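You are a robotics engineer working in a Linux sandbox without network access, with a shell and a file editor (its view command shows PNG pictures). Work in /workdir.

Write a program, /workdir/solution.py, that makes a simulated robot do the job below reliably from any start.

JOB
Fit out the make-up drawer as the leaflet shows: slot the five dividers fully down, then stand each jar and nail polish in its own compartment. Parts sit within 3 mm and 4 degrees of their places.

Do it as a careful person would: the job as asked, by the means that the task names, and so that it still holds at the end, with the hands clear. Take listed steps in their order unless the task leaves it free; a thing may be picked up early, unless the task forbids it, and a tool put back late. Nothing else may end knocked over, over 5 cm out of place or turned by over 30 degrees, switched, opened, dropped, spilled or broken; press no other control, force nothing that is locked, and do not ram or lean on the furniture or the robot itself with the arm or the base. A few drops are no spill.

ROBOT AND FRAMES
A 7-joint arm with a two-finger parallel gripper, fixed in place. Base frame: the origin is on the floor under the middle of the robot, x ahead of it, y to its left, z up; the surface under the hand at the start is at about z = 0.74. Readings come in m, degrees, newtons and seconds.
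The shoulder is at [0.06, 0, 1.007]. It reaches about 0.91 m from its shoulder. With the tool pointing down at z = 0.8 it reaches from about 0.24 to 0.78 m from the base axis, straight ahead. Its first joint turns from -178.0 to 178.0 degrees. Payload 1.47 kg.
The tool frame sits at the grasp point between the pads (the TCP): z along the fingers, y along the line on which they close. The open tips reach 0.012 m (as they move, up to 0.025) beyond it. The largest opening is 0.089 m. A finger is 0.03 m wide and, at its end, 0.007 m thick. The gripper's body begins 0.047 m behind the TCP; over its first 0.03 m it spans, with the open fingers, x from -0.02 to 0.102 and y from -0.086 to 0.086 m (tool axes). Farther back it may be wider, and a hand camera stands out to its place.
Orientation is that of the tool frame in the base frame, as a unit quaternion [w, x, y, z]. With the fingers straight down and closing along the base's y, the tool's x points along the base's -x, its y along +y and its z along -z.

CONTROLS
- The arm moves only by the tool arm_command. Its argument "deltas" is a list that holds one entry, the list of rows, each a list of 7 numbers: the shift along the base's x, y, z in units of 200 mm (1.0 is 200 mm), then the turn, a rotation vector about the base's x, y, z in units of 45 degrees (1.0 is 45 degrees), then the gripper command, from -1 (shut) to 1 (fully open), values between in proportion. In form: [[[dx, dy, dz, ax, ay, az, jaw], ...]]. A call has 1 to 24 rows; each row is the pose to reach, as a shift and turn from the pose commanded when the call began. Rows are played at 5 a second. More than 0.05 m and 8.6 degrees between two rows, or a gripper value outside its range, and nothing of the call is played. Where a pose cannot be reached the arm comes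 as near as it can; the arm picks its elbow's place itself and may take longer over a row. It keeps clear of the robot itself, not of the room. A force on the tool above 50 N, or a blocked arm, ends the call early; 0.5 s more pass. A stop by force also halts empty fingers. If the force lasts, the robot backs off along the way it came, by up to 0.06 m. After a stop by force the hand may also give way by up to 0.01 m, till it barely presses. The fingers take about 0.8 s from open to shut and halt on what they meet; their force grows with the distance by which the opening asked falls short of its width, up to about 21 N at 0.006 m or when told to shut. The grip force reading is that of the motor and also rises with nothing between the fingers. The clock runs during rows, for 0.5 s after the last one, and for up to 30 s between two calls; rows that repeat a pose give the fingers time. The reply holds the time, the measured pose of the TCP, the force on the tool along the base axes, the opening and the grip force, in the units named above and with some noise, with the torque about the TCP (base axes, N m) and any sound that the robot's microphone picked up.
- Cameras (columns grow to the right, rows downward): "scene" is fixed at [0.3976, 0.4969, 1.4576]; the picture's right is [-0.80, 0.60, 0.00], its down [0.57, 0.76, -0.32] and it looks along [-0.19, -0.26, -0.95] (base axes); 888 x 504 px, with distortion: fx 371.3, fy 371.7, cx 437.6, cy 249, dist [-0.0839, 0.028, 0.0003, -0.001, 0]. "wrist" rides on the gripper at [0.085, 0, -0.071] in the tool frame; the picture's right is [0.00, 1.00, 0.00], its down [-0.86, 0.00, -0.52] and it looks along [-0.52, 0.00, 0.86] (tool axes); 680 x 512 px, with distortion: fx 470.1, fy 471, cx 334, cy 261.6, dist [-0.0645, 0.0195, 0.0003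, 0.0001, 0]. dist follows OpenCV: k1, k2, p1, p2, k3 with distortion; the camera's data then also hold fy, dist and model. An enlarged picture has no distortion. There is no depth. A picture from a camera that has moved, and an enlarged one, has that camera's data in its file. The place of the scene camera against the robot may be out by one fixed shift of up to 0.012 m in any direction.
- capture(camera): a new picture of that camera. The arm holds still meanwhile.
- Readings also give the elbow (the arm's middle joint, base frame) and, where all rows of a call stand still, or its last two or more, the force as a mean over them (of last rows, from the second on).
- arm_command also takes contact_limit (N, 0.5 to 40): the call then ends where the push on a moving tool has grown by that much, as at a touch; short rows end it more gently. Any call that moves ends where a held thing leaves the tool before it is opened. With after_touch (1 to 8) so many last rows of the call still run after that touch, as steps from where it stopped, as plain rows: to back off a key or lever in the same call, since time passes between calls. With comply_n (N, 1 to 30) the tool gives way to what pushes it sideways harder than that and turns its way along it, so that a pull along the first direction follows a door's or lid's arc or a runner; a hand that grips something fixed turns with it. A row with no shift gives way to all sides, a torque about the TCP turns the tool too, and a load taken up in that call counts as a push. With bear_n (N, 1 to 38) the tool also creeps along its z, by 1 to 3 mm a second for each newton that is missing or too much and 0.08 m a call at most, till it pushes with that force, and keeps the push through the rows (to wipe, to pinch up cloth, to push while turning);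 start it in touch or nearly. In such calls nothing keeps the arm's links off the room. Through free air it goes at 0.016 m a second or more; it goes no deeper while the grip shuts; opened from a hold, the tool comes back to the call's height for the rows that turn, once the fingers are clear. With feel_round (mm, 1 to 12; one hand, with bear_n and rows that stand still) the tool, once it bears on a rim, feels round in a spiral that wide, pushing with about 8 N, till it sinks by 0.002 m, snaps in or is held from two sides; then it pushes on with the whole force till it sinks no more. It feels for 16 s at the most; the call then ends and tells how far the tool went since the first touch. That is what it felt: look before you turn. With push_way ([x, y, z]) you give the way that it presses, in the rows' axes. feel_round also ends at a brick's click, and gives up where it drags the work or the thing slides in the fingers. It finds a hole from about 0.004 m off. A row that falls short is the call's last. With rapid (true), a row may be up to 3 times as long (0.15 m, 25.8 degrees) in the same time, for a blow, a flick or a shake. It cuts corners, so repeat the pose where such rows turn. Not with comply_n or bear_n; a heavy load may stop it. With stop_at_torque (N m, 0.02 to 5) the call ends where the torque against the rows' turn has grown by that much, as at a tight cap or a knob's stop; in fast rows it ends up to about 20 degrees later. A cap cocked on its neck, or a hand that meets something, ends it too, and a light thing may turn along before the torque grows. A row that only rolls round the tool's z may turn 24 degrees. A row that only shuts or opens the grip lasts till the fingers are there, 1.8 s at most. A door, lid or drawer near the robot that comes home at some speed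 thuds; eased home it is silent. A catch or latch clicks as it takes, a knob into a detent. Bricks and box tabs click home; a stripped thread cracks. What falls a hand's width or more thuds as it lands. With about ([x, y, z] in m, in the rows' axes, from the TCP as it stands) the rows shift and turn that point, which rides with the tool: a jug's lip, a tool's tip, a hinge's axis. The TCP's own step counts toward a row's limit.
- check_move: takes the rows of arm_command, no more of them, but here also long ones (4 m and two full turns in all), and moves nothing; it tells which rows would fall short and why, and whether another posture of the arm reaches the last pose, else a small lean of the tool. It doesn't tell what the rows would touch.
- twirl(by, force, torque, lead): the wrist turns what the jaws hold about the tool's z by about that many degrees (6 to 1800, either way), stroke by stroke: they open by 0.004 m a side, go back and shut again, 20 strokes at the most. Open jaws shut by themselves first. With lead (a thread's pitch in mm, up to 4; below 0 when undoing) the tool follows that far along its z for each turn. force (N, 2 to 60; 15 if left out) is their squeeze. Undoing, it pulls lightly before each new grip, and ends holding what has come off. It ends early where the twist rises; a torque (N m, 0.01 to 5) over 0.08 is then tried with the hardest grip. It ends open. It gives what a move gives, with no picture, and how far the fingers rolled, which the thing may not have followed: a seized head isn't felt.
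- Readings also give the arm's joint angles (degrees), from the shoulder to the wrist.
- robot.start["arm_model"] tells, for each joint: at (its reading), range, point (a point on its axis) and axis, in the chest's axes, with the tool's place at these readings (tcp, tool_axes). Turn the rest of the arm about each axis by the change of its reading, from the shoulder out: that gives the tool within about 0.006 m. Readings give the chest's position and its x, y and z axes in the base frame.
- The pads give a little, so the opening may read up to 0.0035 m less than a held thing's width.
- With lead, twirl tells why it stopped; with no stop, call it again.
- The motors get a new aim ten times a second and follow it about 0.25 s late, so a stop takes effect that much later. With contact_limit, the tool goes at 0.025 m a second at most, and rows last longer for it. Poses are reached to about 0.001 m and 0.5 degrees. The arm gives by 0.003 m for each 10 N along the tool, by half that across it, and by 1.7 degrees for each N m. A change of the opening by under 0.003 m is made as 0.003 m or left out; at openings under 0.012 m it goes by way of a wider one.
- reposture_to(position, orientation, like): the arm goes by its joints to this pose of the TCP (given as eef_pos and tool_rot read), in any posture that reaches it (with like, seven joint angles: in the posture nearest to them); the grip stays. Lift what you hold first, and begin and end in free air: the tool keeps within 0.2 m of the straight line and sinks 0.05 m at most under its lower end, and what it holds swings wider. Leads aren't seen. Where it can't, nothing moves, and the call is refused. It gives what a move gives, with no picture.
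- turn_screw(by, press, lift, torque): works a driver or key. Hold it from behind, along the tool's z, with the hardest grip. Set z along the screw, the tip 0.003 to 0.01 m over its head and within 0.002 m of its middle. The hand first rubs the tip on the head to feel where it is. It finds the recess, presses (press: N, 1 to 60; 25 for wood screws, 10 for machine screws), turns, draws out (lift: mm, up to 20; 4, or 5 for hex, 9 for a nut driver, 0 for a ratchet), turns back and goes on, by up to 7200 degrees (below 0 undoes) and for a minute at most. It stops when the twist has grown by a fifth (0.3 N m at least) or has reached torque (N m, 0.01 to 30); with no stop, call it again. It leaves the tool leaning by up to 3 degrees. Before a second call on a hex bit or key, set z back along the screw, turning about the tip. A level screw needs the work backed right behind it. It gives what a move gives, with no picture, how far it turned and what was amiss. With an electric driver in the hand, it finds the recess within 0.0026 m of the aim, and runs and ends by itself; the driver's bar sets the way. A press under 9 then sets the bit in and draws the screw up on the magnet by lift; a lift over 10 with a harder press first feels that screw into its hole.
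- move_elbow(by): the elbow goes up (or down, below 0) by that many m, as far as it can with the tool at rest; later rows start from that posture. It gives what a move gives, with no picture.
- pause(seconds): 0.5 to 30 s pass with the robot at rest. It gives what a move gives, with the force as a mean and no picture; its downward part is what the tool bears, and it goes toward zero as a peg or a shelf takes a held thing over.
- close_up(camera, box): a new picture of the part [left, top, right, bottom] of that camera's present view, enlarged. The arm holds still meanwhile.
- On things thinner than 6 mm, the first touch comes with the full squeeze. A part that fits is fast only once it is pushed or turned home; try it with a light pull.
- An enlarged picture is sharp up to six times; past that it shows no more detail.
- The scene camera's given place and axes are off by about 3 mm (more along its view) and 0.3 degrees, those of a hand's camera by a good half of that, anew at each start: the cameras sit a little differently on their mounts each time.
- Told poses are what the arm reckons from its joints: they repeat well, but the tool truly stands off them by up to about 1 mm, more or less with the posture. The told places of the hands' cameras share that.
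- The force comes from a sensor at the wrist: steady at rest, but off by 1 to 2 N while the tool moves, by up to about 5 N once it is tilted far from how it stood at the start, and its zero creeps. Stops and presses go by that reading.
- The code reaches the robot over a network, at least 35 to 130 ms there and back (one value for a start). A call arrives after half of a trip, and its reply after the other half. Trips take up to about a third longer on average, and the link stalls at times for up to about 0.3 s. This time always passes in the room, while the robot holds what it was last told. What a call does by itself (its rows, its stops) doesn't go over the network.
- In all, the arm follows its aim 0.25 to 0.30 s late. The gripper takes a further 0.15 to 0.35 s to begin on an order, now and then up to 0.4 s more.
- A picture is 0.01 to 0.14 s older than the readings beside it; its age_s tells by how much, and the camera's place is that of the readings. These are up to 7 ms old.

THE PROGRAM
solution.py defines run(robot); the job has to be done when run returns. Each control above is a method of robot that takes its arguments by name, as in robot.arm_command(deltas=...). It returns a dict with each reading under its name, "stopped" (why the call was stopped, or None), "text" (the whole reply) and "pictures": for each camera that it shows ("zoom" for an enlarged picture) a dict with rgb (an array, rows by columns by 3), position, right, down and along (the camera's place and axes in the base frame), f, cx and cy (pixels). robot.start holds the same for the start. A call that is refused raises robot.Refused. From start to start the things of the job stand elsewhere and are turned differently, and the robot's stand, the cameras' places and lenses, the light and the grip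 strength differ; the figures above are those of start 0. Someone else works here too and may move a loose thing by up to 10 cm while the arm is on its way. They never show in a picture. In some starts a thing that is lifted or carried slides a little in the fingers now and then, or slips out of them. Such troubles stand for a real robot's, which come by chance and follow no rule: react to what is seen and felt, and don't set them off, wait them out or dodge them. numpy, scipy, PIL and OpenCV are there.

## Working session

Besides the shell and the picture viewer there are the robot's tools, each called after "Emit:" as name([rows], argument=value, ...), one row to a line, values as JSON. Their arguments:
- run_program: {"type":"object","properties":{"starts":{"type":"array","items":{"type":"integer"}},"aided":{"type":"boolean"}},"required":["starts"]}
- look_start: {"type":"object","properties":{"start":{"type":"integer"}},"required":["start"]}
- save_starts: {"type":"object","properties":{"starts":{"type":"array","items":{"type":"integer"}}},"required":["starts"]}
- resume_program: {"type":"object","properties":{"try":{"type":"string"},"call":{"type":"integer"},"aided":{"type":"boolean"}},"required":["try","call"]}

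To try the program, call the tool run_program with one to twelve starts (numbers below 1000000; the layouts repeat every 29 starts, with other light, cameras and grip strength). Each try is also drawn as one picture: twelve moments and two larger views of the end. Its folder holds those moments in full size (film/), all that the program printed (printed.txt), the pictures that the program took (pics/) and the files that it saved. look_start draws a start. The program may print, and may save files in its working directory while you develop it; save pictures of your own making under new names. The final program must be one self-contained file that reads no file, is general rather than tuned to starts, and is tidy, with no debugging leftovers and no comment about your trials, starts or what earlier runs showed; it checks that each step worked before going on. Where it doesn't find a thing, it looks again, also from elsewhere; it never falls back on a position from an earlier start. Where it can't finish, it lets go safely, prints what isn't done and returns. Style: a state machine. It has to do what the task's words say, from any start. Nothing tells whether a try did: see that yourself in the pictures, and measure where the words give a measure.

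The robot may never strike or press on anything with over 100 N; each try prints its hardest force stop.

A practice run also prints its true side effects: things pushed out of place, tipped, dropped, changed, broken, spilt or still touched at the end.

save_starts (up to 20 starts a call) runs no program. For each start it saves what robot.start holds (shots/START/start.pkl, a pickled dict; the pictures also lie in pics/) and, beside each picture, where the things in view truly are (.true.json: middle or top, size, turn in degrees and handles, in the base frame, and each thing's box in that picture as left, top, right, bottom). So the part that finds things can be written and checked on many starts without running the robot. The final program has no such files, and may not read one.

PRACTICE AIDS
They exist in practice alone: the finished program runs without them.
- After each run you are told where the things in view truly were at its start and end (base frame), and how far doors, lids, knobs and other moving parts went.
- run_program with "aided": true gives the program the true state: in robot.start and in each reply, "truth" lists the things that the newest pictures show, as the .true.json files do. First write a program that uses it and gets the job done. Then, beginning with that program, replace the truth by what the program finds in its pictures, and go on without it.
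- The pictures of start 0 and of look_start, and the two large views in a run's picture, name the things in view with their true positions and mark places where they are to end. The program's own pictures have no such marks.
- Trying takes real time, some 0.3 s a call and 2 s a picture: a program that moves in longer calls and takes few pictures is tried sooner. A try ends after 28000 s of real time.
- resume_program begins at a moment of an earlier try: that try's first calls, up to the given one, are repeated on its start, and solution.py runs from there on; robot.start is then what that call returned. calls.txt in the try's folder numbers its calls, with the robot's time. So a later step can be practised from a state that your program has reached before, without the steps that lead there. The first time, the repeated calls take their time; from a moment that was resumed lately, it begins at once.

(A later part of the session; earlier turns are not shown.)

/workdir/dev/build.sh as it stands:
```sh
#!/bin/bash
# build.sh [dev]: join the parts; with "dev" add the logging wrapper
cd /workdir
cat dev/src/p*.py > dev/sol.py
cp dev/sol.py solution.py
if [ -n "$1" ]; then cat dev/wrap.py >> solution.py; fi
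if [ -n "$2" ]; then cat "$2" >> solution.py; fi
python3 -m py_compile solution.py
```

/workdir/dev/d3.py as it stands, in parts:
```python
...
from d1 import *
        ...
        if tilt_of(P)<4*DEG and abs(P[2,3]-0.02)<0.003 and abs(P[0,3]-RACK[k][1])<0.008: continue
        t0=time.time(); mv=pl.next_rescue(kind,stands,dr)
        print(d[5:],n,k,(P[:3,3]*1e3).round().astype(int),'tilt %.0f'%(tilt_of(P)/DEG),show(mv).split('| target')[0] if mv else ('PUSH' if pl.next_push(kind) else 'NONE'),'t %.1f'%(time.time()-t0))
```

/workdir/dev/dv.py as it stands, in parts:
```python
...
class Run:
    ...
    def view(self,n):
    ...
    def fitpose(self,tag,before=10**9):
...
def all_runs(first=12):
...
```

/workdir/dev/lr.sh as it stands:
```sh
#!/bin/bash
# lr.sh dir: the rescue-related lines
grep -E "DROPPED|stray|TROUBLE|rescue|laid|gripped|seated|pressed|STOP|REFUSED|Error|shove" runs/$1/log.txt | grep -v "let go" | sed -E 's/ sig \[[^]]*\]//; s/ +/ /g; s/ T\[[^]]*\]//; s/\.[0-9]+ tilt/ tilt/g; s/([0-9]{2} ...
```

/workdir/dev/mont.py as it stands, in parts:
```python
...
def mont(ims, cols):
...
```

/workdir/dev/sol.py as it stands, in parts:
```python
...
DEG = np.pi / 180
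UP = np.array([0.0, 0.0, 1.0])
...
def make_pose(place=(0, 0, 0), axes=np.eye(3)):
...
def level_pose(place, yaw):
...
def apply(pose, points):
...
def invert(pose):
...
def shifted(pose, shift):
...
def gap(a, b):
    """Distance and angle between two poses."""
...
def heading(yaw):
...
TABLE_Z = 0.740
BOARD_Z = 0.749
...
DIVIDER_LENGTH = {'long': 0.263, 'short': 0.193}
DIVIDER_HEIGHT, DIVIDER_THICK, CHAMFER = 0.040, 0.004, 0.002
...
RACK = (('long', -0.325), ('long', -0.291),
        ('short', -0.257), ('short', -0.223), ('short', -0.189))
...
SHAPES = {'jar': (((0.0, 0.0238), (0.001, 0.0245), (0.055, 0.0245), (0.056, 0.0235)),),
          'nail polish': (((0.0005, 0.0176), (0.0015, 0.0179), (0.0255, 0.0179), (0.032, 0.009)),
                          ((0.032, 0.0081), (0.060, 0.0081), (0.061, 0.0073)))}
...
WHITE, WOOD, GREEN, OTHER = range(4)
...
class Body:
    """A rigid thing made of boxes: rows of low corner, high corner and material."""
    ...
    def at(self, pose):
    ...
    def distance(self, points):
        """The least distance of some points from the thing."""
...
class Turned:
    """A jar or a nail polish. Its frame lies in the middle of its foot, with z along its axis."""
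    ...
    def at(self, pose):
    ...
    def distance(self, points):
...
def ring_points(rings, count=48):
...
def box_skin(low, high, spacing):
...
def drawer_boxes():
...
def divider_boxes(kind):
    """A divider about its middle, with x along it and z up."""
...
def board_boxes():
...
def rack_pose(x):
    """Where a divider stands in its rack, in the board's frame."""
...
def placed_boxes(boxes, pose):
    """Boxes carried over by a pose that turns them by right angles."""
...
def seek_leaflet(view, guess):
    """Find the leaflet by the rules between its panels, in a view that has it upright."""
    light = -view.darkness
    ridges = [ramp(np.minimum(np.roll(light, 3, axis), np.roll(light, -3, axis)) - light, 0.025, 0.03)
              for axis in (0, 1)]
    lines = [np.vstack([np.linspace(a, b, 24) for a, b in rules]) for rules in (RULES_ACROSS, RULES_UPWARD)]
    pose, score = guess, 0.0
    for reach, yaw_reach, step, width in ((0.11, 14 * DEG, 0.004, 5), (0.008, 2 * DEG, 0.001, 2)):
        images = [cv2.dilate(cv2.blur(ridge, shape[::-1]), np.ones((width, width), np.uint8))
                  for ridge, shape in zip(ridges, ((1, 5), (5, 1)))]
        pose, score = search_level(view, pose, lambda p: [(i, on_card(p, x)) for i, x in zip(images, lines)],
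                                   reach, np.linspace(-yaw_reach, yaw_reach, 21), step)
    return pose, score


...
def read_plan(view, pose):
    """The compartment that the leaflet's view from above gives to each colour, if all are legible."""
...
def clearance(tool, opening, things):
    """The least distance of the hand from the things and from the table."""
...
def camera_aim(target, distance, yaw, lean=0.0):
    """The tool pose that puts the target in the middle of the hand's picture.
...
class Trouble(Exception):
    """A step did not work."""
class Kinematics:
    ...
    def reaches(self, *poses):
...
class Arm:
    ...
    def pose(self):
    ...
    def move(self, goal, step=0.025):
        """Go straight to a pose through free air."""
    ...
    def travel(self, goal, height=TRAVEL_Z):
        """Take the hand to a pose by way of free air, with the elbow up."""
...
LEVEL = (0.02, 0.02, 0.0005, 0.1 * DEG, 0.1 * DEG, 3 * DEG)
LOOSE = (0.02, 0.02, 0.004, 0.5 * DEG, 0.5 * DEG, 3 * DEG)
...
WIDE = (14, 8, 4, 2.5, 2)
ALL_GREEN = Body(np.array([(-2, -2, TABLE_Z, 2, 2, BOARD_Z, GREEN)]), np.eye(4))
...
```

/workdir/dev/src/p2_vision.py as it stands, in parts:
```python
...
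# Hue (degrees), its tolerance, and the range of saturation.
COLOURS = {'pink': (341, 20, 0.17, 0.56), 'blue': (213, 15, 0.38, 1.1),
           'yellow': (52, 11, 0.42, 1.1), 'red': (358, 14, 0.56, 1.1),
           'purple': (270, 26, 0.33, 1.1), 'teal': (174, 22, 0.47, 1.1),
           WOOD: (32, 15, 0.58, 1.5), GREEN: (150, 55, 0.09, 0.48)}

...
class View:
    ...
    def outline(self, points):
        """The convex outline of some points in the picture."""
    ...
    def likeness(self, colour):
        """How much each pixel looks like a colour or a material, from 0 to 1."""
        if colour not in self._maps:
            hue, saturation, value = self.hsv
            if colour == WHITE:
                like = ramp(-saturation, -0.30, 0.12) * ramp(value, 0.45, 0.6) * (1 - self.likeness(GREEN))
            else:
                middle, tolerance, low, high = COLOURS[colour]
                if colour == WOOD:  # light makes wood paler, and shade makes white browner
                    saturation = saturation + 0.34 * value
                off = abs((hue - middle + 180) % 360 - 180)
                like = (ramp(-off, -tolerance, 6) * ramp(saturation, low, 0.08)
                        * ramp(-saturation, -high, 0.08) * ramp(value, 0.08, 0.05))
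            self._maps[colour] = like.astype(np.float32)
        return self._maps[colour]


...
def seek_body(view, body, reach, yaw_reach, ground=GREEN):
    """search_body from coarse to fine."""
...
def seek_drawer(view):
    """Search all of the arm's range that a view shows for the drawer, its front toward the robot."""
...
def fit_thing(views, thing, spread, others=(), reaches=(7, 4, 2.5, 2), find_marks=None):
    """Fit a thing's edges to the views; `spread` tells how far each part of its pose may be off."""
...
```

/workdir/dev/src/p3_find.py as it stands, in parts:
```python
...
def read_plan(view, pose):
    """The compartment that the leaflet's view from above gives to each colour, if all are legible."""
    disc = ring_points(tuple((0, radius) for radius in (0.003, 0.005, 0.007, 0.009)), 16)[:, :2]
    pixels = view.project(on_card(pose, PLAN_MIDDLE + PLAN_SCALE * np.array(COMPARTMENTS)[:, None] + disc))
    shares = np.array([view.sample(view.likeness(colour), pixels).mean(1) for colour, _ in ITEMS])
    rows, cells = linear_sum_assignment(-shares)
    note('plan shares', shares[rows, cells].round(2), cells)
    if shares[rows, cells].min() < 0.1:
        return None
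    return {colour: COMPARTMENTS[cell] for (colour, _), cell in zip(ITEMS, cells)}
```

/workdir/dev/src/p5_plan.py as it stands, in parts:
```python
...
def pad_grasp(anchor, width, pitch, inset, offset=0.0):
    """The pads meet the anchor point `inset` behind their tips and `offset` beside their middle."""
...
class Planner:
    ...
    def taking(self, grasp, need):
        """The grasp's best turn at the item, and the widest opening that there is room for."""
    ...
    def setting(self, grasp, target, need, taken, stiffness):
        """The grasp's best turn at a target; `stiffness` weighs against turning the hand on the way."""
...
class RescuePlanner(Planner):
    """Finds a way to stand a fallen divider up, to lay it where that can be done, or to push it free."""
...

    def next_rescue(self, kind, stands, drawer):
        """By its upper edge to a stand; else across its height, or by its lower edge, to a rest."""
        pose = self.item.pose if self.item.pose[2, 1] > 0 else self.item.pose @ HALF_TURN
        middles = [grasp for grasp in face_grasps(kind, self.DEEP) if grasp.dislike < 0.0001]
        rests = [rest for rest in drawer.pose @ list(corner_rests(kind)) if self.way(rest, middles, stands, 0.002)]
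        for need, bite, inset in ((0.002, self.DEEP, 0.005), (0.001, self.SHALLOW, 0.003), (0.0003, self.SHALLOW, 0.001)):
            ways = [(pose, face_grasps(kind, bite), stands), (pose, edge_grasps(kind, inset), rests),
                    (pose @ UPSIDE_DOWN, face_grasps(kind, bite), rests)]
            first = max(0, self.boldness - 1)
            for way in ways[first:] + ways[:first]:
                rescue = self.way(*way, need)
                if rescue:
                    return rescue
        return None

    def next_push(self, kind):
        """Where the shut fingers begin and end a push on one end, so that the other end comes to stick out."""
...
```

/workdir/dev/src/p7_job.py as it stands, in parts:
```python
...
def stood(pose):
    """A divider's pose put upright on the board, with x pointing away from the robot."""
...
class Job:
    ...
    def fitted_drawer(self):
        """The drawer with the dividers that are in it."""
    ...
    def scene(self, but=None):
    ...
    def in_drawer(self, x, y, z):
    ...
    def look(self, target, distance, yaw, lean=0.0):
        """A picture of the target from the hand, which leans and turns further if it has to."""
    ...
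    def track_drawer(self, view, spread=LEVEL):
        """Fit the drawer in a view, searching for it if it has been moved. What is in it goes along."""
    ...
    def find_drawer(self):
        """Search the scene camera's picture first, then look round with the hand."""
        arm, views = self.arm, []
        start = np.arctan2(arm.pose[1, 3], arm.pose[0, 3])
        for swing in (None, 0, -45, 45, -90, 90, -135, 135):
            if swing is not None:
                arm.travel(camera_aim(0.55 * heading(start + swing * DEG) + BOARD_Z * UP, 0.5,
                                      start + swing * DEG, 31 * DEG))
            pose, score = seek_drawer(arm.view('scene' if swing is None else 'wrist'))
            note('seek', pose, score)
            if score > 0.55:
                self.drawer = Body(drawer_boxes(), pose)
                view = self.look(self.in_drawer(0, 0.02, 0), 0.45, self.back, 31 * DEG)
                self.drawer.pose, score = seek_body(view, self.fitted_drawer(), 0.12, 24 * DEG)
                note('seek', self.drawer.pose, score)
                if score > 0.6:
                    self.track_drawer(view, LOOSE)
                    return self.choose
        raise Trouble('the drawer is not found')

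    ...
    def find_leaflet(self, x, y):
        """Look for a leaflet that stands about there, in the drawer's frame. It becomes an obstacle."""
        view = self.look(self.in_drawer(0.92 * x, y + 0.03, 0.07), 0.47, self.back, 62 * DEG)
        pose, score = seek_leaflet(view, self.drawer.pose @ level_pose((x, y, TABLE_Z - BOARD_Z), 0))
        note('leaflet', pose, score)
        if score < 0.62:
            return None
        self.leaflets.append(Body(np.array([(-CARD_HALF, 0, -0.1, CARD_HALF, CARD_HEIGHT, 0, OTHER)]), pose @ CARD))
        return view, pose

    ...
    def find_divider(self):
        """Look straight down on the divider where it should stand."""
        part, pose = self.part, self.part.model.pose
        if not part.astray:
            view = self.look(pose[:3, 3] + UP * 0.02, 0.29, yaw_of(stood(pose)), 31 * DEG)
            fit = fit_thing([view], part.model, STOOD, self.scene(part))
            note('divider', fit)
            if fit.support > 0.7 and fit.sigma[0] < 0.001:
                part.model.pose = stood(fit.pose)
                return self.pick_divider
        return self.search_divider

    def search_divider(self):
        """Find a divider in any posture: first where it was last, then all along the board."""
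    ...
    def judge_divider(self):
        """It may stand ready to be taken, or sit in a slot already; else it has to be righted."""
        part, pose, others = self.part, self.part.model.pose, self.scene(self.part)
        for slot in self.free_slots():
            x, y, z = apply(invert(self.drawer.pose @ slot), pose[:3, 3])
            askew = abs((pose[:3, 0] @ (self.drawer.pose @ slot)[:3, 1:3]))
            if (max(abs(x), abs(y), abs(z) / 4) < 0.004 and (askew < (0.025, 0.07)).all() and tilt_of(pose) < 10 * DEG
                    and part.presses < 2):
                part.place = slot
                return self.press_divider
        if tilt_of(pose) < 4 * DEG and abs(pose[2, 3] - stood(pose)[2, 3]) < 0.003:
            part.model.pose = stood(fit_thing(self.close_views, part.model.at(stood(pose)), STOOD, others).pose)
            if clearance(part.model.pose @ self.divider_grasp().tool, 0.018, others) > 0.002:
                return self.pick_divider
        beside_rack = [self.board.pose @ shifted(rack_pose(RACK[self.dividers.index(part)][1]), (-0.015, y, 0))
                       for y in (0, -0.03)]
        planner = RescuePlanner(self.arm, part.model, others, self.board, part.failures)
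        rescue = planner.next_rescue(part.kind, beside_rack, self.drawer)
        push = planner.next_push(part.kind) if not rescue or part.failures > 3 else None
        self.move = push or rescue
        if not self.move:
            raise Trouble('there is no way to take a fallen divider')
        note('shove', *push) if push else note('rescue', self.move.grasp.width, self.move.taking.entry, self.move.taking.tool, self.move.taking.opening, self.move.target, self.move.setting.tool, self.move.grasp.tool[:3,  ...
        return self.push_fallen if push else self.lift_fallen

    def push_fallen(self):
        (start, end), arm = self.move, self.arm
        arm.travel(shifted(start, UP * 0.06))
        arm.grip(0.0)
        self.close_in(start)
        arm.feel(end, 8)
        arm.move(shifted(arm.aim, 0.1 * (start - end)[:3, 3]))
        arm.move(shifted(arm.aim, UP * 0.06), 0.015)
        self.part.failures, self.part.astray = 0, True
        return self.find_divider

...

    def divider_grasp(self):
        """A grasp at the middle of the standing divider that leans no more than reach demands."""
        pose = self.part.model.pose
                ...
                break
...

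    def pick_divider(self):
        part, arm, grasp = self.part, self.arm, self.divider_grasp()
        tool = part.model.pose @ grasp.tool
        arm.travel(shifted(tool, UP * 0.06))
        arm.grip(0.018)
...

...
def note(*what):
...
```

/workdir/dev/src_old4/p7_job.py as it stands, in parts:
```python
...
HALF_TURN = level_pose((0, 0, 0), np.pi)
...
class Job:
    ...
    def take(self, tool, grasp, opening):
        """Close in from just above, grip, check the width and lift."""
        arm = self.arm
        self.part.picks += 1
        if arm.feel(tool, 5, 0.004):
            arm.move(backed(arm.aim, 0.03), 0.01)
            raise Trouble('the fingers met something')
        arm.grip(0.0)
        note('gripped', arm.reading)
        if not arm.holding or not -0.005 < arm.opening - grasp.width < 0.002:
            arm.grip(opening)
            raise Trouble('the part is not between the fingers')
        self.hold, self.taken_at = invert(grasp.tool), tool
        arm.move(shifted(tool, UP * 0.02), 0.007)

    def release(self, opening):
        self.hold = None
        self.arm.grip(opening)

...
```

View /workdir/dev/m0.png

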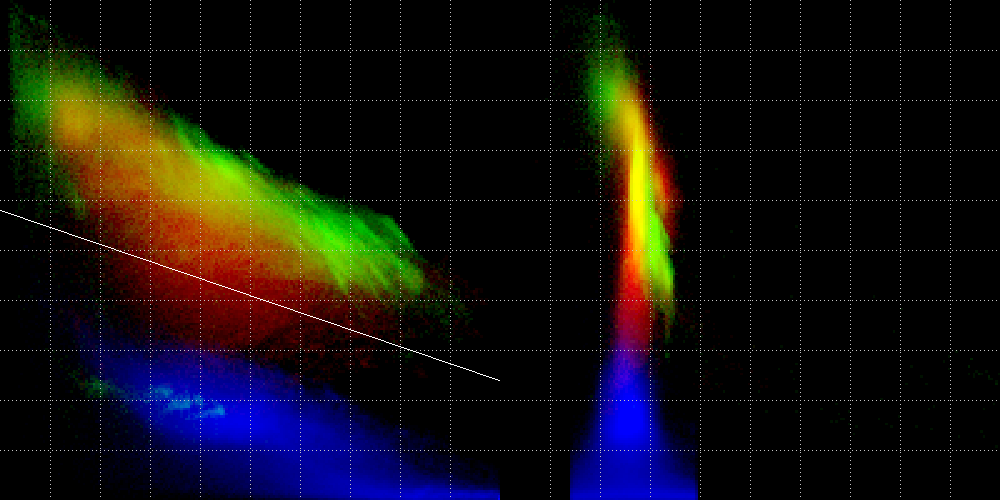

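```bash
cd /workdir; sed -i 's/WOOD: (32, 15, 0.58, 1.5)/WOOD: (33, 14, 0.50, 1.5)/; s/saturation + 0.34 \* value/saturation + 0.28 * value/' dev/src/p2_vision.py; dev/build.sh; cat > dev/e4.py <<'E'
import sys; sys.path.insert(0,'dev')
from dv import *
import multiprocessing as mp
def job(d):
    r=Run(d); out='%-14s'%d[5:]
    if 'board Fit' in r.log:
        nb=int(re.search(r'\[(\d+)\] board Fit',r.log).group(1)); n1=int(re.search(r'\[(\d+)\] drawer Fit',r.log).group(1)); D=r.fitpose('drawer',n1); B=r.fitpose('board')
    else: nb=None; n1=4; D=level_pose((0.2955,0.5275,0),-46.3*DEG)
    D[2,3]=BOARD_Z
    P,s=seek_drawer(r.view(1)); out+=' scene %.2f (%2.0f)'%(s,gap(P,D)[0]*1e3)
    v=r.view(n1); P,s=seek_body(v,Body(drawer_boxes(),P),0.12,24*DEG); out+=' wrist %.2f (%2.0f)'%(s,gap(P,D)[0]*1e3)
    f=fit_thing([v],Body(drawer_boxes(),P),LOOSE,[ALL_GREEN]); out+=' fit %.2f n%d'%(f.support,f.count)
    if nb:
        D=r.fitpose('drawer',nb); D[2,3]=B[2,3]=BOARD_Z
        rack=[placed_boxes(divider_boxes(kind),rack_pose(x)) for kind,x in RACK]; board=Body(np.vstack([board_boxes(),*rack]),D)
        ns=[n for n in sorted(r.files) if n<=nb][-2:]; V=[r.view(n) for n in ns]
        P,s=seek_body(V[-1],board,0.14,24*DEG,WHITE); f=fit_thing(V,board.at(P),LEVEL,[Body(drawer_boxes(),D)],WIDE)
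        out+=' | board %.2f (%2.0f) fit %.2f (%.1f)'%(s,gap(P,B)[0]*1e3,f.support,gap(f.pose,B)[0]*1e3)
        m=re.search(r'\[(\d+)\] leaflet P\(\[([^\]]*)\] yaw (\S+)',r.log); n=int(m.group(1)); v=r.view(n)
        P,s=seek_leaflet(v,D@level_pose((0,0.24,TABLE_Z-BOARD_Z),0)); z=r.view(n+1); z.pose=v.pose@invert(v.told)@z.told
        import sol; L=[]; sol.note=lambda *w:L.append(w); read_plan(z,P); old=re.search(r'plan shares \[[^\]]*\] (\[[^\]]*\])',r.log).group(1)
        out+=' | leaf %.2f %s %s'%(s,' '.join('%.2f'%x for x in L[0][1]),'' if str(L[0][2])==old else 'DIFFERENT')
    return out
if __name__=='__main__':
    cv2.setNumThreads(1)
    with mp.Pool(2) as p:
        for o in p.imap(job,[r.d for r in all_runs()]): print(o,flush=True)
E
OMP_NUM_THREADS=1 OPENBLAS_NUM_THREADS=1 python3 dev/e4.py
```

```text
020_start5     scene 0.87 (11) wrist 0.81 ( 2) fit 0.96 n194 | board 0.63 ( 0) fit 0.88 (0.8) | leaf 0.81 1.00 1.00 1.00 0.43 0.43 0.45 DIFFERENT
020_start2     scene 0.70 (15) wrist 0.79 ( 1) fit 0.98 n191 | board 0.61 ( 1) fit 0.92 (1.0) | leaf 0.79 1.00 0.99 1.00 0.41 0.42 0.43 DIFFERENT
020_start16    scene 0.81 ( 8) wrist 0.78 ( 2) fit 0.98 n189 | board 0.60 (10) fit 0.90 (0.5) | leaf 0.84 1.00 0.98 0.98 0.41 0.42 0.41 DIFFERENT
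020_start1     scene 0.86 (10) wrist 0.77 ( 0) fit 0.98 n198
020_start0     scene 0.80 ( 6) wrist 0.78 ( 2) fit 0.96 n193 | board 0.62 ( 1) fit 0.87 (0.9) | leaf 0.77 1.00 0.98 0.98 0.37 0.38 0.41 DIFFERENT
019_start9     scene 0.82 ( 7) wrist 0.75 ( 2) fit 0.95 n187 | board 0.56 ( 1) fit 0.90 (1.4) | leaf 0.77 1.00 1.00 1.00 0.44 0.44 0.43 DIFFERENT
019_start3     scene 0.73 ( 8) wrist 0.79 ( 2) fit 0.97 n203 | board 0.61 ( 2) fit 0.89 (0.4) | leaf 0.83 0.99 0.95 0.96 0.42 0.41 0.41 DIFFERENT
019_start12    scene 0.85 ( 3) wrist 0.77 ( 2) fit 0.96 n190 | board 0.58 ( 0) fit 0.93 (0.0) | leaf 0.84 1.00 0.94 1.00 0.41 0.44 0.44 DIFFERENT
018_start7     scene 0.90 ( 5) wrist 0.81 ( 2) fit 0.97 n198 | board 0.60 ( 1) fit 0.99 (0.3) | leaf 0.85 1.00 0.92 0.97 0.42 0.43 0.44 DIFFERENT
017_start8     scene 0.75 (15) wrist 0.80 ( 1) fit 0.98 n198 | board 0.64 ( 1) fit 0.88 (1.1) | leaf 0.79 0.99 0.95 0.95 0.34 0.40 0.35 DIFFERENT
017_start20    scene 0.83 ( 5) wrist 0.79 ( 1) fit 0.96 n197 | board 0.61 ( 5) fit 0.92 (0.8) | leaf 0.79 1.00 0.99 1.00 0.43 0.44 0.46 DIFFERENT
017_start18    scene 0.85 ( 5) wrist 0.79 ( 2) fit 0.97 n190 | board 0.60 ( 0) fit 0.88 (1.2) | leaf 0.66 1.00 0.98 0.99 0.34 0.36 0.39 DIFFERENT
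016_start202   scene 0.76 ( 5) wrist 0.76 ( 2) fit 0.98 n207 | board 0.57 ( 1) fit 0.86 (0.9) | leaf 0.78 1.00 0.95 1.00 0.44 0.45 0.48 DIFFERENT
016_start197   scene 0.70 ( 6) wrist 0.77 ( 1) fit 0.98 n210 | board 0.61 ( 5) fit 0.94 (1.1) | leaf 0.80 1.00 1.00 1.00 0.45 0.45 0.46 DIFFERENT
016_start194   scene 0.87 (11) wrist 0.80 ( 1) fit 0.98 n196 | board 0.62 ( 1) fit 0.92 (0.2) | leaf 0.85 1.00 1.00 1.00 0.50 0.49 0.50 DIFFERENT
016_start192   scene 0.86 ( 6) wrist 0.71 ( 1) fit 0.96 n183 | board 0.62 ( 9) fit 0.89 (0.9) | leaf 0.73 1.00 1.00 1.00 0.49 0.50 0.49 DIFFERENT
016_start186   scene 0.82 ( 8) wrist 0.78 ( 3) fit 0.97 n194 | board 0.60 ( 0) fit 0.90 (0.8) | leaf 0.82 1.00 0.98 0.99 0.41 0.42 0.40 DIFFERENT
016_start183   scene 0.86 ( 3) wrist 0.81 ( 3) fit 0.97 n195 | board 0.60 ( 1) fit 0.92 (0.7) | leaf 0.85 0.95 0.87 0.92 0.46 0.46 0.45 DIFFERENT
016_start177   scene 0.85 (10) wrist 0.80 ( 1) fit 0.97 n194 | board 0.59 ( 1) fit 0.87 (0.2) | leaf 0.83 0.98 0.94 0.96 0.40 0.42 0.39 DIFFERENT
016_start174   scene 0.85 ( 6) wrist 0.80 ( 4) fit 0.97 n193 | board 0.62 ( 2) fit 0.85 (0.6) | leaf 0.79 1.00 0.99 1.00 0.46 0.45 0.46 DIFFERENT
015_start150   scene 0.77 (12) wrist 0.82 ( 1) fit 0.96 n204 | board 0.61 ( 1) fit 0.90 (0.0) | leaf 0.84 0.99 0.93 0.97 0.40 0.42 0.43 DIFFERENT
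015_start144   scene 0.73 ( 5) wrist 0.74 ( 3) fit 0.96 n192 | board 0.57 ( 8) fit 0.88 (0.6) | leaf 0.84 1.00 1.00 1.00 0.50 0.50 0.50 DIFFERENT
015_start139   scene 0.79 ( 5) wrist 0.81 ( 1) fit 0.96 n186 | board 0.61 ( 1) fit 0.92 (0.5) | leaf 0.83 0.97 0.94 0.95 0.39 0.40 0.41 DIFFERENT
015_start134   scene 0.87 ( 8) wrist 0.82 ( 1) fit 0.97 n191 | board 0.62 ( 1) fit 0.88 (0.8) | leaf 0.75 1.00 0.99 0.99 0.42 0.42 0.46 DIFFERENT
015_start128   scene 0.85 (11) wrist 0.78 ( 2) fit 0.96 n188 | board 0.57 ( 1) fit 0.93 (0.4) | leaf 0.85 0.97 0.91 0.94 0.43 0.46 0.43 DIFFERENT
015_start125   scene 0.84 ( 4) wrist 0.79 ( 2) fit 0.98 n196 | board 0.61 ( 8) fit 0.90 (1.1) | leaf 0.79 1.00 1.00 1.00 0.48 0.50 0.50 DIFFERENT
015_start119   scene 0.81 ( 8) wrist 0.82 ( 1) fit 0.97 n199 | board 0.58 ( 0) fit 0.90 (0.5) | leaf 0.84 1.00 0.97 1.00 0.48 0.47 0.48 DIFFERENT
015_start116   scene 0.79 ( 5) wrist 0.80 ( 1) fit 0.98 n194 | board 0.61 ( 1) fit 0.88 (1.1) | leaf 0.74 1.00 1.00 1.00 0.46 0.46 0.46 DIFFERENTmultiprocessing.pool.RemoteTraceback: 
"""
Traceback (most recent call last):
  File "/workdir/dev/e4.py", line 10, in job
    P,s=seek_drawer(r.view(1)); out+=' scene %.2f (%2.0f)'%(s,gap(P,D)[0]*1e3)
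                    ~~~~~~^^^
  File "/workdir/dev/dv.py", line 27, in view
    cam,p=list(self.calls[n-1][2]['pictures'].items())[0]
          ~~~~~~~~~~~~~~~~~~~~~~~~~~~~~~~~~~~~~~~~~~~~^^^
IndexError: list index out of range
"""

The above exception was the direct cause of the following exception:

Traceback (most recent call last):
  File "/workdir/dev/e4.py", line 27, in <module>
    for o in p.imap(job,[r.d for r in all_runs()]): print(o,flush=True)
             ~~~~~~^^^^^^^^^^^^^^^^^^^^^^^^^^^^^^^
IndexError: list index out of range
```

```bash
cd /workdir; cat > /tmp/a.py <<'E'
import sys; sys.path.insert(0,'dev')
from dv import *
o=[]
for r in all_runs(15):
    if 'board Fit' not in r.log: continue
    D=r.fitpose('drawer',20)
    ms=list(re.finditer(r'leaflet P\(\[([^\]]*)\] yaw (\S+) tilt \S+ (\S+)',r.log))
    o.append('%d:'%r.k+' '.join('(%d,%d %.2f)'%(*(apply(invert(D),np.array(m.group(1).split(),float)/1e3)[:2]*1e3),float(m.group(3))) for m in ms))
print('  '.join(o))
ims=[]
for d in ('017_start18','016_start192'):
    r=Run('runs/'+d)
    for m in re.finditer(r'\[(\d+)\] leaflet P',r.log): ims.append(cv2.imread(r.files[int(m.group(1))]))
cv2.imwrite('dev/m0.png',cv2.resize(mont(ims,2),None,fx=.7,fy=.7,interpolation=cv2.INTER_AREA))
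E
python3 /tmp/a.py
```

```text
Traceback (most recent call last):
  File "/tmp/a.py", line 6, in <module>
    D=r.fitpose('drawer',20)
  File "/workdir/dev/dv.py", line 37, in fitpose
    m=ms[-1]; p=np.array(m.group(2).split(),float)/1e3
      ~~^^^^
IndexError: list index out of range
```

View /workdir/dev/m0.png

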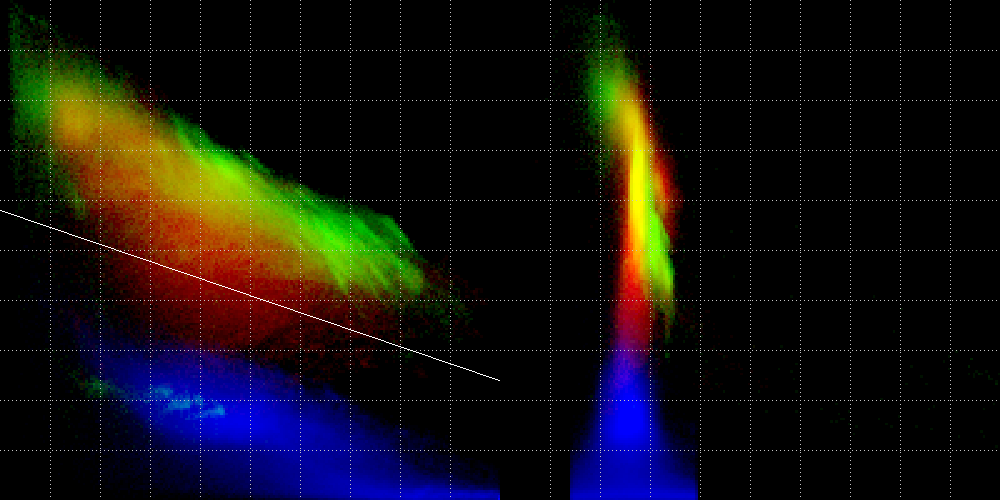

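```bash
cd /workdir; sed -i "s/D=r.fitpose('drawer',20)/D=r.fitpose('drawer',int(re.search(r'\\\\[(\\\\d+)\\\\] leaflet',r.log).group(1)))/" /tmp/a.py; rm dev/m0.png; python3 /tmp/a.py
```

```text
5:(24,210 0.81) (461,233 0.78)  2:(3,210 0.79) (464,252 0.74)  16:(-6,191 0.84) (468,267 0.80)  0:(-6,212 0.76) (461,271 0.73)  9:(-13,198 0.76) (461,259 0.72)  3:(-7,240 0.83) (461,258 0.81)  12:(-31,216 0.84) (473,258 0.80)  7:(-52,211 0.85) (476,267 0.81)  8:(-57,208 0.79) (462,258 0.73)  20:(24,226 0.79) (458,274 0.76)  18:(-7,220 0.66) (451,255 0.62)  202:(-20,212 0.77) (481,265 0.70)  197:(-74,214 0.80) (455,266 0.76)  194:(25,226 0.85) (459,271 0.79)  192:(-6,223 0.74) (453,257 0.68)  186:(-32,216 0.83) (472,260 0.77)  183:(-14,198 0.85) (461,259 0.81)  177:(-7,239 0.82) (462,256 0.71)  174:(-5,213 0.79) (463,270 0.74)  150:(24,211 0.83) (461,233 0.81)  144:(-20,214 0.84) (479,270 0.78)  139:(-74,213 0.82) (456,265 0.76)  134:(-7,223 0.75) (451,258 0.74)  128:(-32,216 0.85) (473,260 0.81)  125:(-13,198 0.79) (460,258 0.76)  119:(-7,240 0.84) (459,259 0.80)  116:(-6,212 0.74) (461,272 0.70)
```

View /workdir/dev/m0.png

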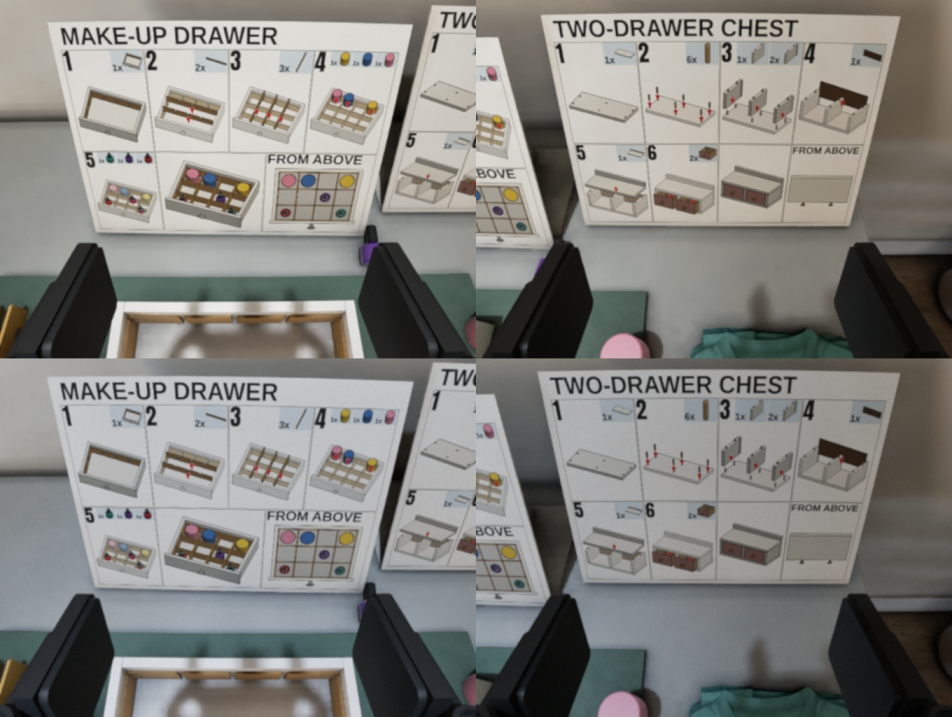

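```bash
cd /workdir; cat > /tmp/a.py <<'E'
import sys; sys.path.insert(0,'dev')
from dv import *
import sol
src=open('dev/sol.py').read()
for a,b in ((0.025,0.03),(0.015,0.02)):
  G={}; exec(src.replace("- light, 0.025, 0.03)","- light, %g, %g)"%(a,b)),sol.__dict__)
  for d in ('017_start18','016_start192','016_start194','017_start20','015_start144'):
    r=Run('runs/'+d); ms=list(re.finditer(r'\[(\d+)\] leaflet P\(\[([^\]]*)\] yaw (\S+)',r.log)); D=r.fitpose('drawer',int(ms[0].group(1))); D[2,3]=BOARD_Z
    o=[]
    for m,g in zip(ms,((0,0.24),(0.48,0.26))):
        T=level_pose(np.array(m.group(2).split(),float)/1e3,float(m.group(3))*DEG)
        for sig in (0,0.8):
            v=r.view(int(m.group(1)))
            if sig: v.rgb=cv2.GaussianBlur(v.rgb,(0,0),sig)
            P,s=sol.seek_leaflet(v,D@level_pose((*g,TABLE_Z-BOARD_Z),0)); o.append('%.2f(%.0f)'%(s,gap(P,T)[0]*1e3))
        v=r.view(int(m.group(1)))
        P,s=sol.seek_leaflet(v,D@level_pose((g[0]-0.16,g[1],TABLE_Z-BOARD_Z),0)); o.append('false %.2f(%.0f) |'%(s,gap(P,T)[0]*1e3))
    print(a,d,*o)
E
python3 /tmp/a.py
```

```text
0.025 017_start18 0.66(1) 0.56(0) false 0.47(101) | 0.62(0) 0.50(1) false 0.54(101) |
0.025 016_start192 0.73(0) 0.61(0) false 0.50(102) | 0.67(0) 0.54(0) false 0.54(102) |
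0.025 016_start194 0.85(0) 0.79(0) false 0.58(102) | 0.79(1) 0.71(1) false 0.65(101) |
0.025 017_start20 0.79(0) 0.69(0) false 0.54(101) | 0.74(1) 0.61(1) false 0.61(101) |
0.025 015_start144 0.84(0) 0.78(0) false 0.59(102) | 0.78(1) 0.72(1) false 0.61(101) |
0.015 017_start18 0.74(1) 0.64(1) false 0.51(101) | 0.69(1) 0.58(1) false 0.58(101) |
0.015 016_start192 0.79(0) 0.71(0) false 0.54(102) | 0.73(0) 0.63(1) false 0.58(102) |
0.015 016_start194 0.87(0) 0.83(0) false 0.60(102) | 0.81(1) 0.76(1) false 0.67(101) |
0.015 017_start20 0.83(0) 0.76(0) false 0.59(101) | 0.78(1) 0.69(1) false 0.65(101) |
0.015 015_start144 0.86(0) 0.82(0) false 0.61(102) | 0.80(1) 0.76(1) false 0.64(101) |
```

```bash
cd /workdir; python3 - <<'E'
p='dev/src/p3_find.py'; s=open(p).read()
s=s.replace("- light, 0.025, 0.03)","- light, 0.015, 0.02)")
s=s.replace("if shares[rows, cells].min() < 0.1:","if shares[rows, cells].min() < 0.15 or shares[rows, cells].mean() < 0.5:")
s=s.replace("note('plan shares', shares[rows, cells].round(2), cells)","note('plan shares', list(shares[rows, cells].round(2).tolist()), cells.tolist())")
open(p,'w').write(s)
p='dev/src/p7_job.py'; s=open(p).read()
s=s.replace("if score < 0.62:","if score < 0.5:")
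old=s[s.index("        arm, views = self.arm, []\n        start = np.arctan2"):s.index("        raise Trouble('the drawer is not found')")]
new='''        arm = self.arm
        azimuths = sorted(np.arange(-90, 91, 36) * DEG, key=lambda a: -heading(a) @ arm.pose[:3, 3])
        for azimuth in (None, *azimuths):
            if azimuth is not None:
                arm.travel(camera_aim(0.55 * heading(azimuth) + BOARD_Z * UP, 0.5, azimuth, 31 * DEG))
            pose, score = seek_drawer(arm.view('scene' if azimuth is None else 'wrist'))
            note('seek', pose, score)
            if score > 0.55:
                self.drawer = Body(drawer_boxes(), pose)
                view = self.look(self.in_drawer(0, 0.02, 0), 0.45, self.back, 31 * DEG)
                self.drawer.pose, score = seek_body(view, self.fitted_drawer(), 0.12, 24 * DEG)
                note('seek', self.drawer.pose, score)
                if score > 0.5:
                    self.track_drawer(view, LOOSE)
                    return self.choose
'''
s=s.replace(old,new)
open(p,'w').write(s)
E
dev/build.sh; cat > dev/e5.py <<'E'
import sys; sys.path.insert(0,'dev')
from dv import *
S={}
for d in sorted(glob.glob('runs/01[56]_*')):
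    r=Run(d)
    for m in re.finditer(r'\[(\d+)\] locate (\w+) (jar|nail polish) Fit\(\[([^\]]*)\] yaw (\S+) tilt (\S+) sup (\S+)',r.log):
        if float(m.group(6))>3 or float(m.group(7))<0.7: continue
        n=int(m.group(1)); it=Turned(m.group(2),m.group(3),make_pose(np.array(m.group(4).split(),float)/1e3))
        Run.WB=False; v0=r.view(n); Run.WB=True; v=r.view(n)
        mk=np.zeros(v.hidden.shape,np.uint8); cv2.fillConvexPoly(mk,v.outline(apply(it.pose,ring_points(SHAPES[it.kind][0]))).round().astype(np.int32),1)
        if it.kind!='jar': cv2.fillConvexPoly(mk,v.outline(apply(it.pose,ring_points(SHAPES[it.kind][1]))).round().astype(np.int32),0)
        mk=(cv2.erode(mk,np.ones((7,7)))>0)&(cv2.dilate(v.hidden,np.ones((25,25)))==0)
        if mk.sum()>150: S.setdefault(it.colour,{}).setdefault(d,[]).append(np.stack([np.dstack([*x.hsv,x.likeness(it.colour)])[mk] for x in (v0,v)]))
for c,per in S.items():
  for wb in (0,1):
    Q=[]
    for X in per.values():
        X=np.concatenate(X,1)[wb].copy(); X[:,0]=(X[:,0]-COLOURS[c][0]+180)%360-180
        Q.append(np.r_[np.percentile(X[:,0],(10,50,90)),np.percentile(X[:,1],(10,50,90)),X[:,3].mean()])
    Q=np.array(Q); print(c,wb,COLOURS[c],'h',' '.join('%d..%d'%(Q[:,j].min(),Q[:,j].max()) for j in range(3)),'s',' '.join('%.2f..%.2f'%(Q[:,j].min(),Q[:,j].max()) for j in range(3,6)),'like %.2f..%.2f'%(Q[:,6].min(),Q[:,6].max()))
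E
python3 dev/e5.py
```

```text
pink 0 (341, 20, 0.17, 0.56) h -7..13 3..15 8..26 s 0.26..0.40 0.36..0.43 0.40..0.51 like 0.84..1.00
pink 1 (341, 20, 0.17, 0.56) h -4..9 5..15 11..26 s 0.25..0.40 0.35..0.42 0.39..0.48 like 0.85..1.00
yellow 0 (52, 11, 0.42, 1.1) h -12..-9 -10..-6 -7..-1 s 0.50..0.75 0.63..0.78 0.76..0.86 like 0.63..0.88
yellow 1 (52, 11, 0.42, 1.1) h -11..-8 -10..-4 -6..0 s 0.53..0.76 0.64..0.78 0.77..0.86 like 0.71..0.98
teal 0 (174, 22, 0.47, 1.1) h -16..-3 -10..0 -7..4 s 0.47..0.65 0.59..0.75 0.67..0.87 like 0.86..1.00
teal 1 (174, 22, 0.47, 1.1) h -16..-4 -10..0 -7..5 s 0.47..0.66 0.60..0.76 0.67..0.88 like 0.87..1.00
blue 0 (213, 15, 0.38, 1.1) h -3..0 -1..1 0..5 s 0.32..0.61 0.44..0.62 0.69..0.75 like 0.71..1.00
blue 1 (213, 15, 0.38, 1.1) h -3..0 -1..0 0..4 s 0.33..0.60 0.47..0.61 0.69..0.75 like 0.77..1.00
red 0 (358, 14, 0.56, 1.1) h -3..3 0..4 2..6 s 0.51..0.77 0.74..0.82 0.82..0.90 like 0.84..1.00
red 1 (358, 14, 0.56, 1.1) h -1..3 0..4 3..6 s 0.51..0.76 0.75..0.82 0.82..0.90 like 0.84..1.00
purple 0 (270, 26, 0.33, 1.1) h -14..1 3..12 7..19 s 0.27..0.54 0.48..0.62 0.58..0.69 like 0.72..0.98
purple 1 (270, 26, 0.33, 1.1) h -13..4 1..11 9..18 s 0.26..0.55 0.47..0.62 0.57..0.70 like 0.71..0.98
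```

```bash
cd /workdir; sed -i "s/'pink': (341, 20,/'pink': (347, 20,/" dev/src/p2_vision.py; dev/build.sh; python3 dev/d3.py runs/020_start2 runs/020_start16 | cut -c1-120; dev/lr.sh 020_start16 200 | grep -E "TROUBLE|shove|STOP" | cut -c1-100; cat > /tmp/a.py <<'E'
import sys; sys.path.insert(0,'dev')
from d1 import *
r=Run('runs/020_start2'); ims=[]
for n in (81,143):
    ns=[k for k in sorted(r.files) if k<=n][-3:]
    ims+=[cv2.imread(r.files[k])[30:420,90:590] for k in ns]
cv2.imwrite('dev/m0.png',cv2.resize(mont(ims,3),None,fx=.75,fy=.75,interpolation=cv2.INTER_AREA))
E
python3 /tmp/a.py
```

```text
020_start2 42 0 [-323   -2   28] tilt 4 w 4 tip [0. 0. 3.] lean 0 | tilt 4 scoop 0 open 12  t 2.9
020_start2 81 0 [-328  -31   16] tilt 87 PUSH t 9.3
020_start2 96 0 [-328   11   16] tilt 85 PUSH t 11.5
020_start2 113 0 [-322  -28   16] tilt 86 PUSH t 11.5
020_start2 128 0 [-323   13   16] tilt 86 PUSH t 11.3
020_start2 143 0 [-321   43   12] tilt 87 NONE t 5.5
020_start2 223 0 [-321   43   15] tilt 90 NONE t 5.9
020_start2 230 0 [-321   43   12] tilt 87 NONE t 5.0
020_start2 243 0 [-321   43   15] tilt 94 NONE t 7.2
020_start2 251 0 [-321   43   12] tilt 88 NONE t 4.9
020_start2 263 0 [-321   42   15] tilt 95 NONE t 6.5
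020_start2 275 0 [-321   42   12] tilt 88 NONE t 4.9
020_start2 281 0 [-321   43   15] tilt 90 NONE t 6.4
020_start2 293 0 [-321   43   12] tilt 88 NONE t 5.4
020_start16 66 0 [ 0 -5 55] tilt 14 w 4 tip [0. 0. 3.] lean 0 | tilt 14 scoop 0 open 12  t 3.0
020_start16 86 0 [-340   10   20] tilt 1 w 4 tip [0. 0. 3.] lean 0 | tilt 1 scoop 0 open 12  t 3.2
020_start16 178 1 [-12  55  25] tilt 2 w 4 tip [0. 0. 3.] lean 0 | tilt 2 scoop 0 open 12  t 2.7
020_start16 205 1 [-307  -13   20] tilt 0 w 4 tip [0. 0. 3.] lean 0 | tilt 0 scoop 0 open 12  t 2.5
020_start16 308 2 [-65  22  64] tilt 3 w 4 tip [0. 0. 3.] lean 0 | tilt 3 scoop 0 open 12  t 2.4
020_start16 408 3 [-107   27   56] tilt 91 w 4 tip [ 0.  0. 10.] lean -14 | tilt 51 scoop 23 open 22  t 4.9
020_start16 504 4 [-169   -1   12] tilt 66 w 4 tip [ 0.  0. 10.] lean 0 | tilt 51 scoop 9 open 15  t 3.0
[14] TROUBLE find_drawer a pose is out of reach
[23] TROUBLE find_drawer a pose is out of reach
[78] STOP arm_command stopped in row 6: the held thing left the tool; the commanded pose is now the 
[78] TROUBLE set_fallen stopped in row 6: the held thing left the tool; the commanded pose is now th
[215] STOP arm_command stopped in row 4: the held thing left the tool; the commanded pose is now the
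[215] TROUBLE pick_divider stopped in row 4: the held thing left the tool; the commanded pose is now
```

View /workdir/dev/m0.png

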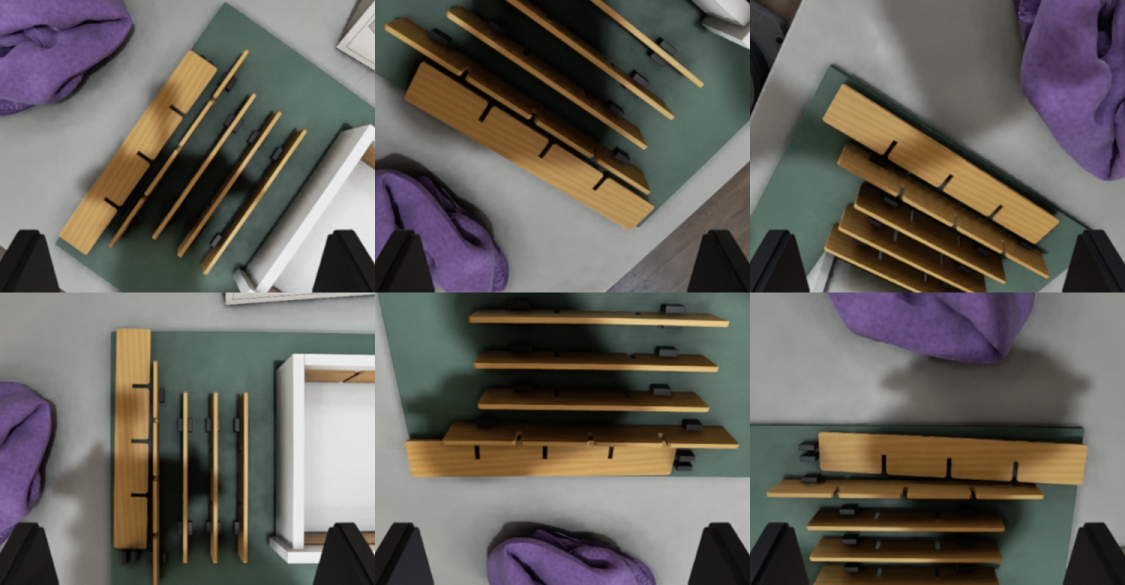

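```bash
cd /workdir; python3 - <<'E'
p='dev/src/p7_job.py'; s=open(p).read()
s=s.replace("""                part.model.pose = stood(fit.pose)
                return self.pick_divider
        return self.search_divider
""","""                part.model.pose = stood(fit.pose)
                if self.divider_grasp(part):
                    return self.pick_divider
        return self.search_divider
""")
old=s[s.index("            if clearance(part.model.pose @ self.divider_grasp().tool"):s.index("    def push_fallen(self):")]
new='''            if self.divider_grasp(part):
                return self.pick_divider
        return self.plan_rescue

    def plan_rescue(self):
        """Right a fallen divider. If there is no room for that, its neighbour goes first, or it is pushed free."""
        part = self.part
        planner = RescuePlanner(self.arm, part.model, self.scene(part), self.board, part.failures)
        rescue = planner.next_rescue(part.kind, self.drawer)
        if not rescue or part.failures > 3:
            for other in self.dividers:
                if other.kind == part.kind and not (other is part or other.done or other.astray) and self.divider_grasp(other):
                    self.part, part.failures = other, 0
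                    return self.find_divider
            self.move = planner.next_push(part.kind)
            if self.move:
                note('shove', *self.move)
                return self.push_fallen
        if not rescue:
            raise Trouble('there is no way to take a fallen divider')
        self.move = rescue
        note('rescue', self.move.grasp.width, self.move.taking.entry, self.move.taking.tool, self.move.taking.opening, self.move.target, self.move.setting.tool, self.move.grasp.tool[:3, 3])
        return self.lift_fallen

'''
s=s.replace(old,new)
old=s[s.index("    def divider_grasp(self):"):s.index("        tool = part.model.pose @ grasp.tool\n        arm.travel(shifted(tool, UP * 0.06))")]
new='''    def divider_grasp(self, part):
        """A grasp at the middle of a standing divider, as deep as there is room for and as upright as reach allows."""
        for z, lean in product((0, 0.007), np.arange(0, 41, 4) * DEG):
            grasp = pad_grasp(np.array([0.012 * np.tan(lean), 0, z]), DIVIDER_THICK, lean, 0.0)
            tool = part.model.pose @ grasp.tool
            if self.kinematics.reaches(tool, shifted(tool, UP * 0.06)) and clearance(tool, 0.018, self.scene(part)) > 0.002:
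                return grasp
        return None

    def pick_divider(self):
        part, arm, grasp = self.part, self.arm, self.divider_grasp(self.part)
'''
s=s.replace(old,new)
open(p,'w').write(s)
p='dev/src/p5_plan.py'; s=open(p).read()
s=s.replace('''    def next_rescue(self, kind, stands, drawer):
        """By its upper edge to a stand; else across its height, or by its lower edge, to a rest."""
        pose = self.item.pose if self.item.pose[2, 1] > 0 else self.item.pose @ HALF_TURN
''','''    def stands(self, kind):
        """Free places between the rack's blocks where a divider can stand."""
        face = box_skin((-DIVIDER_LENGTH[kind] / 2, 0, -0.01), (DIVIDER_LENGTH[kind] / 2, 0, 0.02), 0.01)
        poses = (self.board.pose @ shifted(rack_pose(x), (-0.017, y, 0)) for (_, x), y in product(RACK[::-1], (0, -0.03)))
        others = [thing for thing in self.things if thing is not self.board]
        return list(islice((pose for pose in poses if min(thing.distance(apply(pose, face)) for thing in others) > 0.03), 2))

    def next_rescue(self, kind, drawer):
        """By its upper edge to a stand; else across its height, or by its lower edge, to a rest."""
        pose, stands = self.item.pose if self.item.pose[2, 1] > 0 else self.item.pose @ HALF_TURN, self.stands(kind)
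''')
open(p,'w').write(s)
E
sed -i 's/pl.next_rescue(kind,stands,dr)/pl.next_rescue(kind,dr)/' dev/d3.py; sed -i "s/show(mv).split('| target')\[0\]/show(mv).split('| target')[0]+str((invert(pl.board.pose)@mv.target)[:3,3].round(3))/" dev/d3.py; dev/build.sh;  python3 dev/d3.py runs/020_start16 runs/020_start0 runs/019_start12 | cut -c1-140
```

```text
020_start16 66 0 [ 0 -5 55] tilt 14 w 4 tip [0. 0. 3.] lean 0 | tilt 14 scoop 0 open 12 [-0.342  0.     0.02 ] t 2.6
020_start16 86 0 [-340   10   20] tilt 1 w 4 tip [0. 0. 3.] lean 0 | tilt 1 scoop 0 open 12 [-0.342  0.     0.02 ] t 3.0
020_start16 178 1 [-12  55  25] tilt 2 w 4 tip [0. 0. 3.] lean 0 | tilt 2 scoop 0 open 12 [-0.308  0.     0.02 ] t 2.5
020_start16 205 1 [-307  -13   20] tilt 0 w 4 tip [0. 0. 3.] lean 0 | tilt 0 scoop 0 open 12 [-0.308  0.     0.02 ] t 2.3
020_start16 308 2 [-65  22  64] tilt 3 w 4 tip [0. 0. 3.] lean 0 | tilt 3 scoop 0 open 12 [-0.274  0.     0.02 ] t 2.1
020_start16 408 3 [-107   27   56] tilt 91 w 4 tip [ 0.  0. 10.] lean -14 | tilt 51 scoop 23 open 22 [-0.24 -0.03  0.02] t 4.5
020_start16 504 4 [-169   -1   12] tilt 66 w 4 tip [ 0.  0. 10.] lean 0 | tilt 51 scoop 9 open 15 [-0.206  0.     0.02 ] t 2.7
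020_start0 362 4 [-187   -2   29] tilt 5 w 4 tip [0. 0. 3.] lean 0 | tilt 5 scoop 0 open 12 [-0.206  0.     0.02 ] t 2.0
019_start12 43 0 [-331   -6   16] tilt 91 w 40 tip [ 0. -3. -0.] lean 0 | tilt 1 scoop 0 open 46 [0.085 0.04  0.07 ] t 8.4
019_start12 67 0 [86 40 75] tilt 89 w 4 tip [0. 0. 3.] lean 0 | tilt 49 scoop 21 open 27 [-0.342  0.     0.02 ] t 1.3
019_start12 163 1 [-288    1   28] tilt 8 w 4 tip [0. 0. 3.] lean 0 | tilt 8 scoop 0 open 12 [-0.308  0.     0.02 ] t 2.4
019_start12 180 1 [-290    4   28] tilt 8 w 4 tip [0. 0. 3.] lean 0 | tilt 8 scoop 0 open 12 [-0.308  0.     0.02 ] t 2.5
019_start12 356 3 [-194    7   34] tilt 0 w 4 tip [0. 0. 3.] lean 0 | tilt 40 scoop 21 open 27 [-0.24  0.    0.02] t 3.1
019_start12 462 4 [ 8 24 69] tilt 11 w 4 tip [0. 0. 3.] lean 0 | tilt 11 scoop 0 open 12 [-0.206  0.     0.02 ] t 1.8
```

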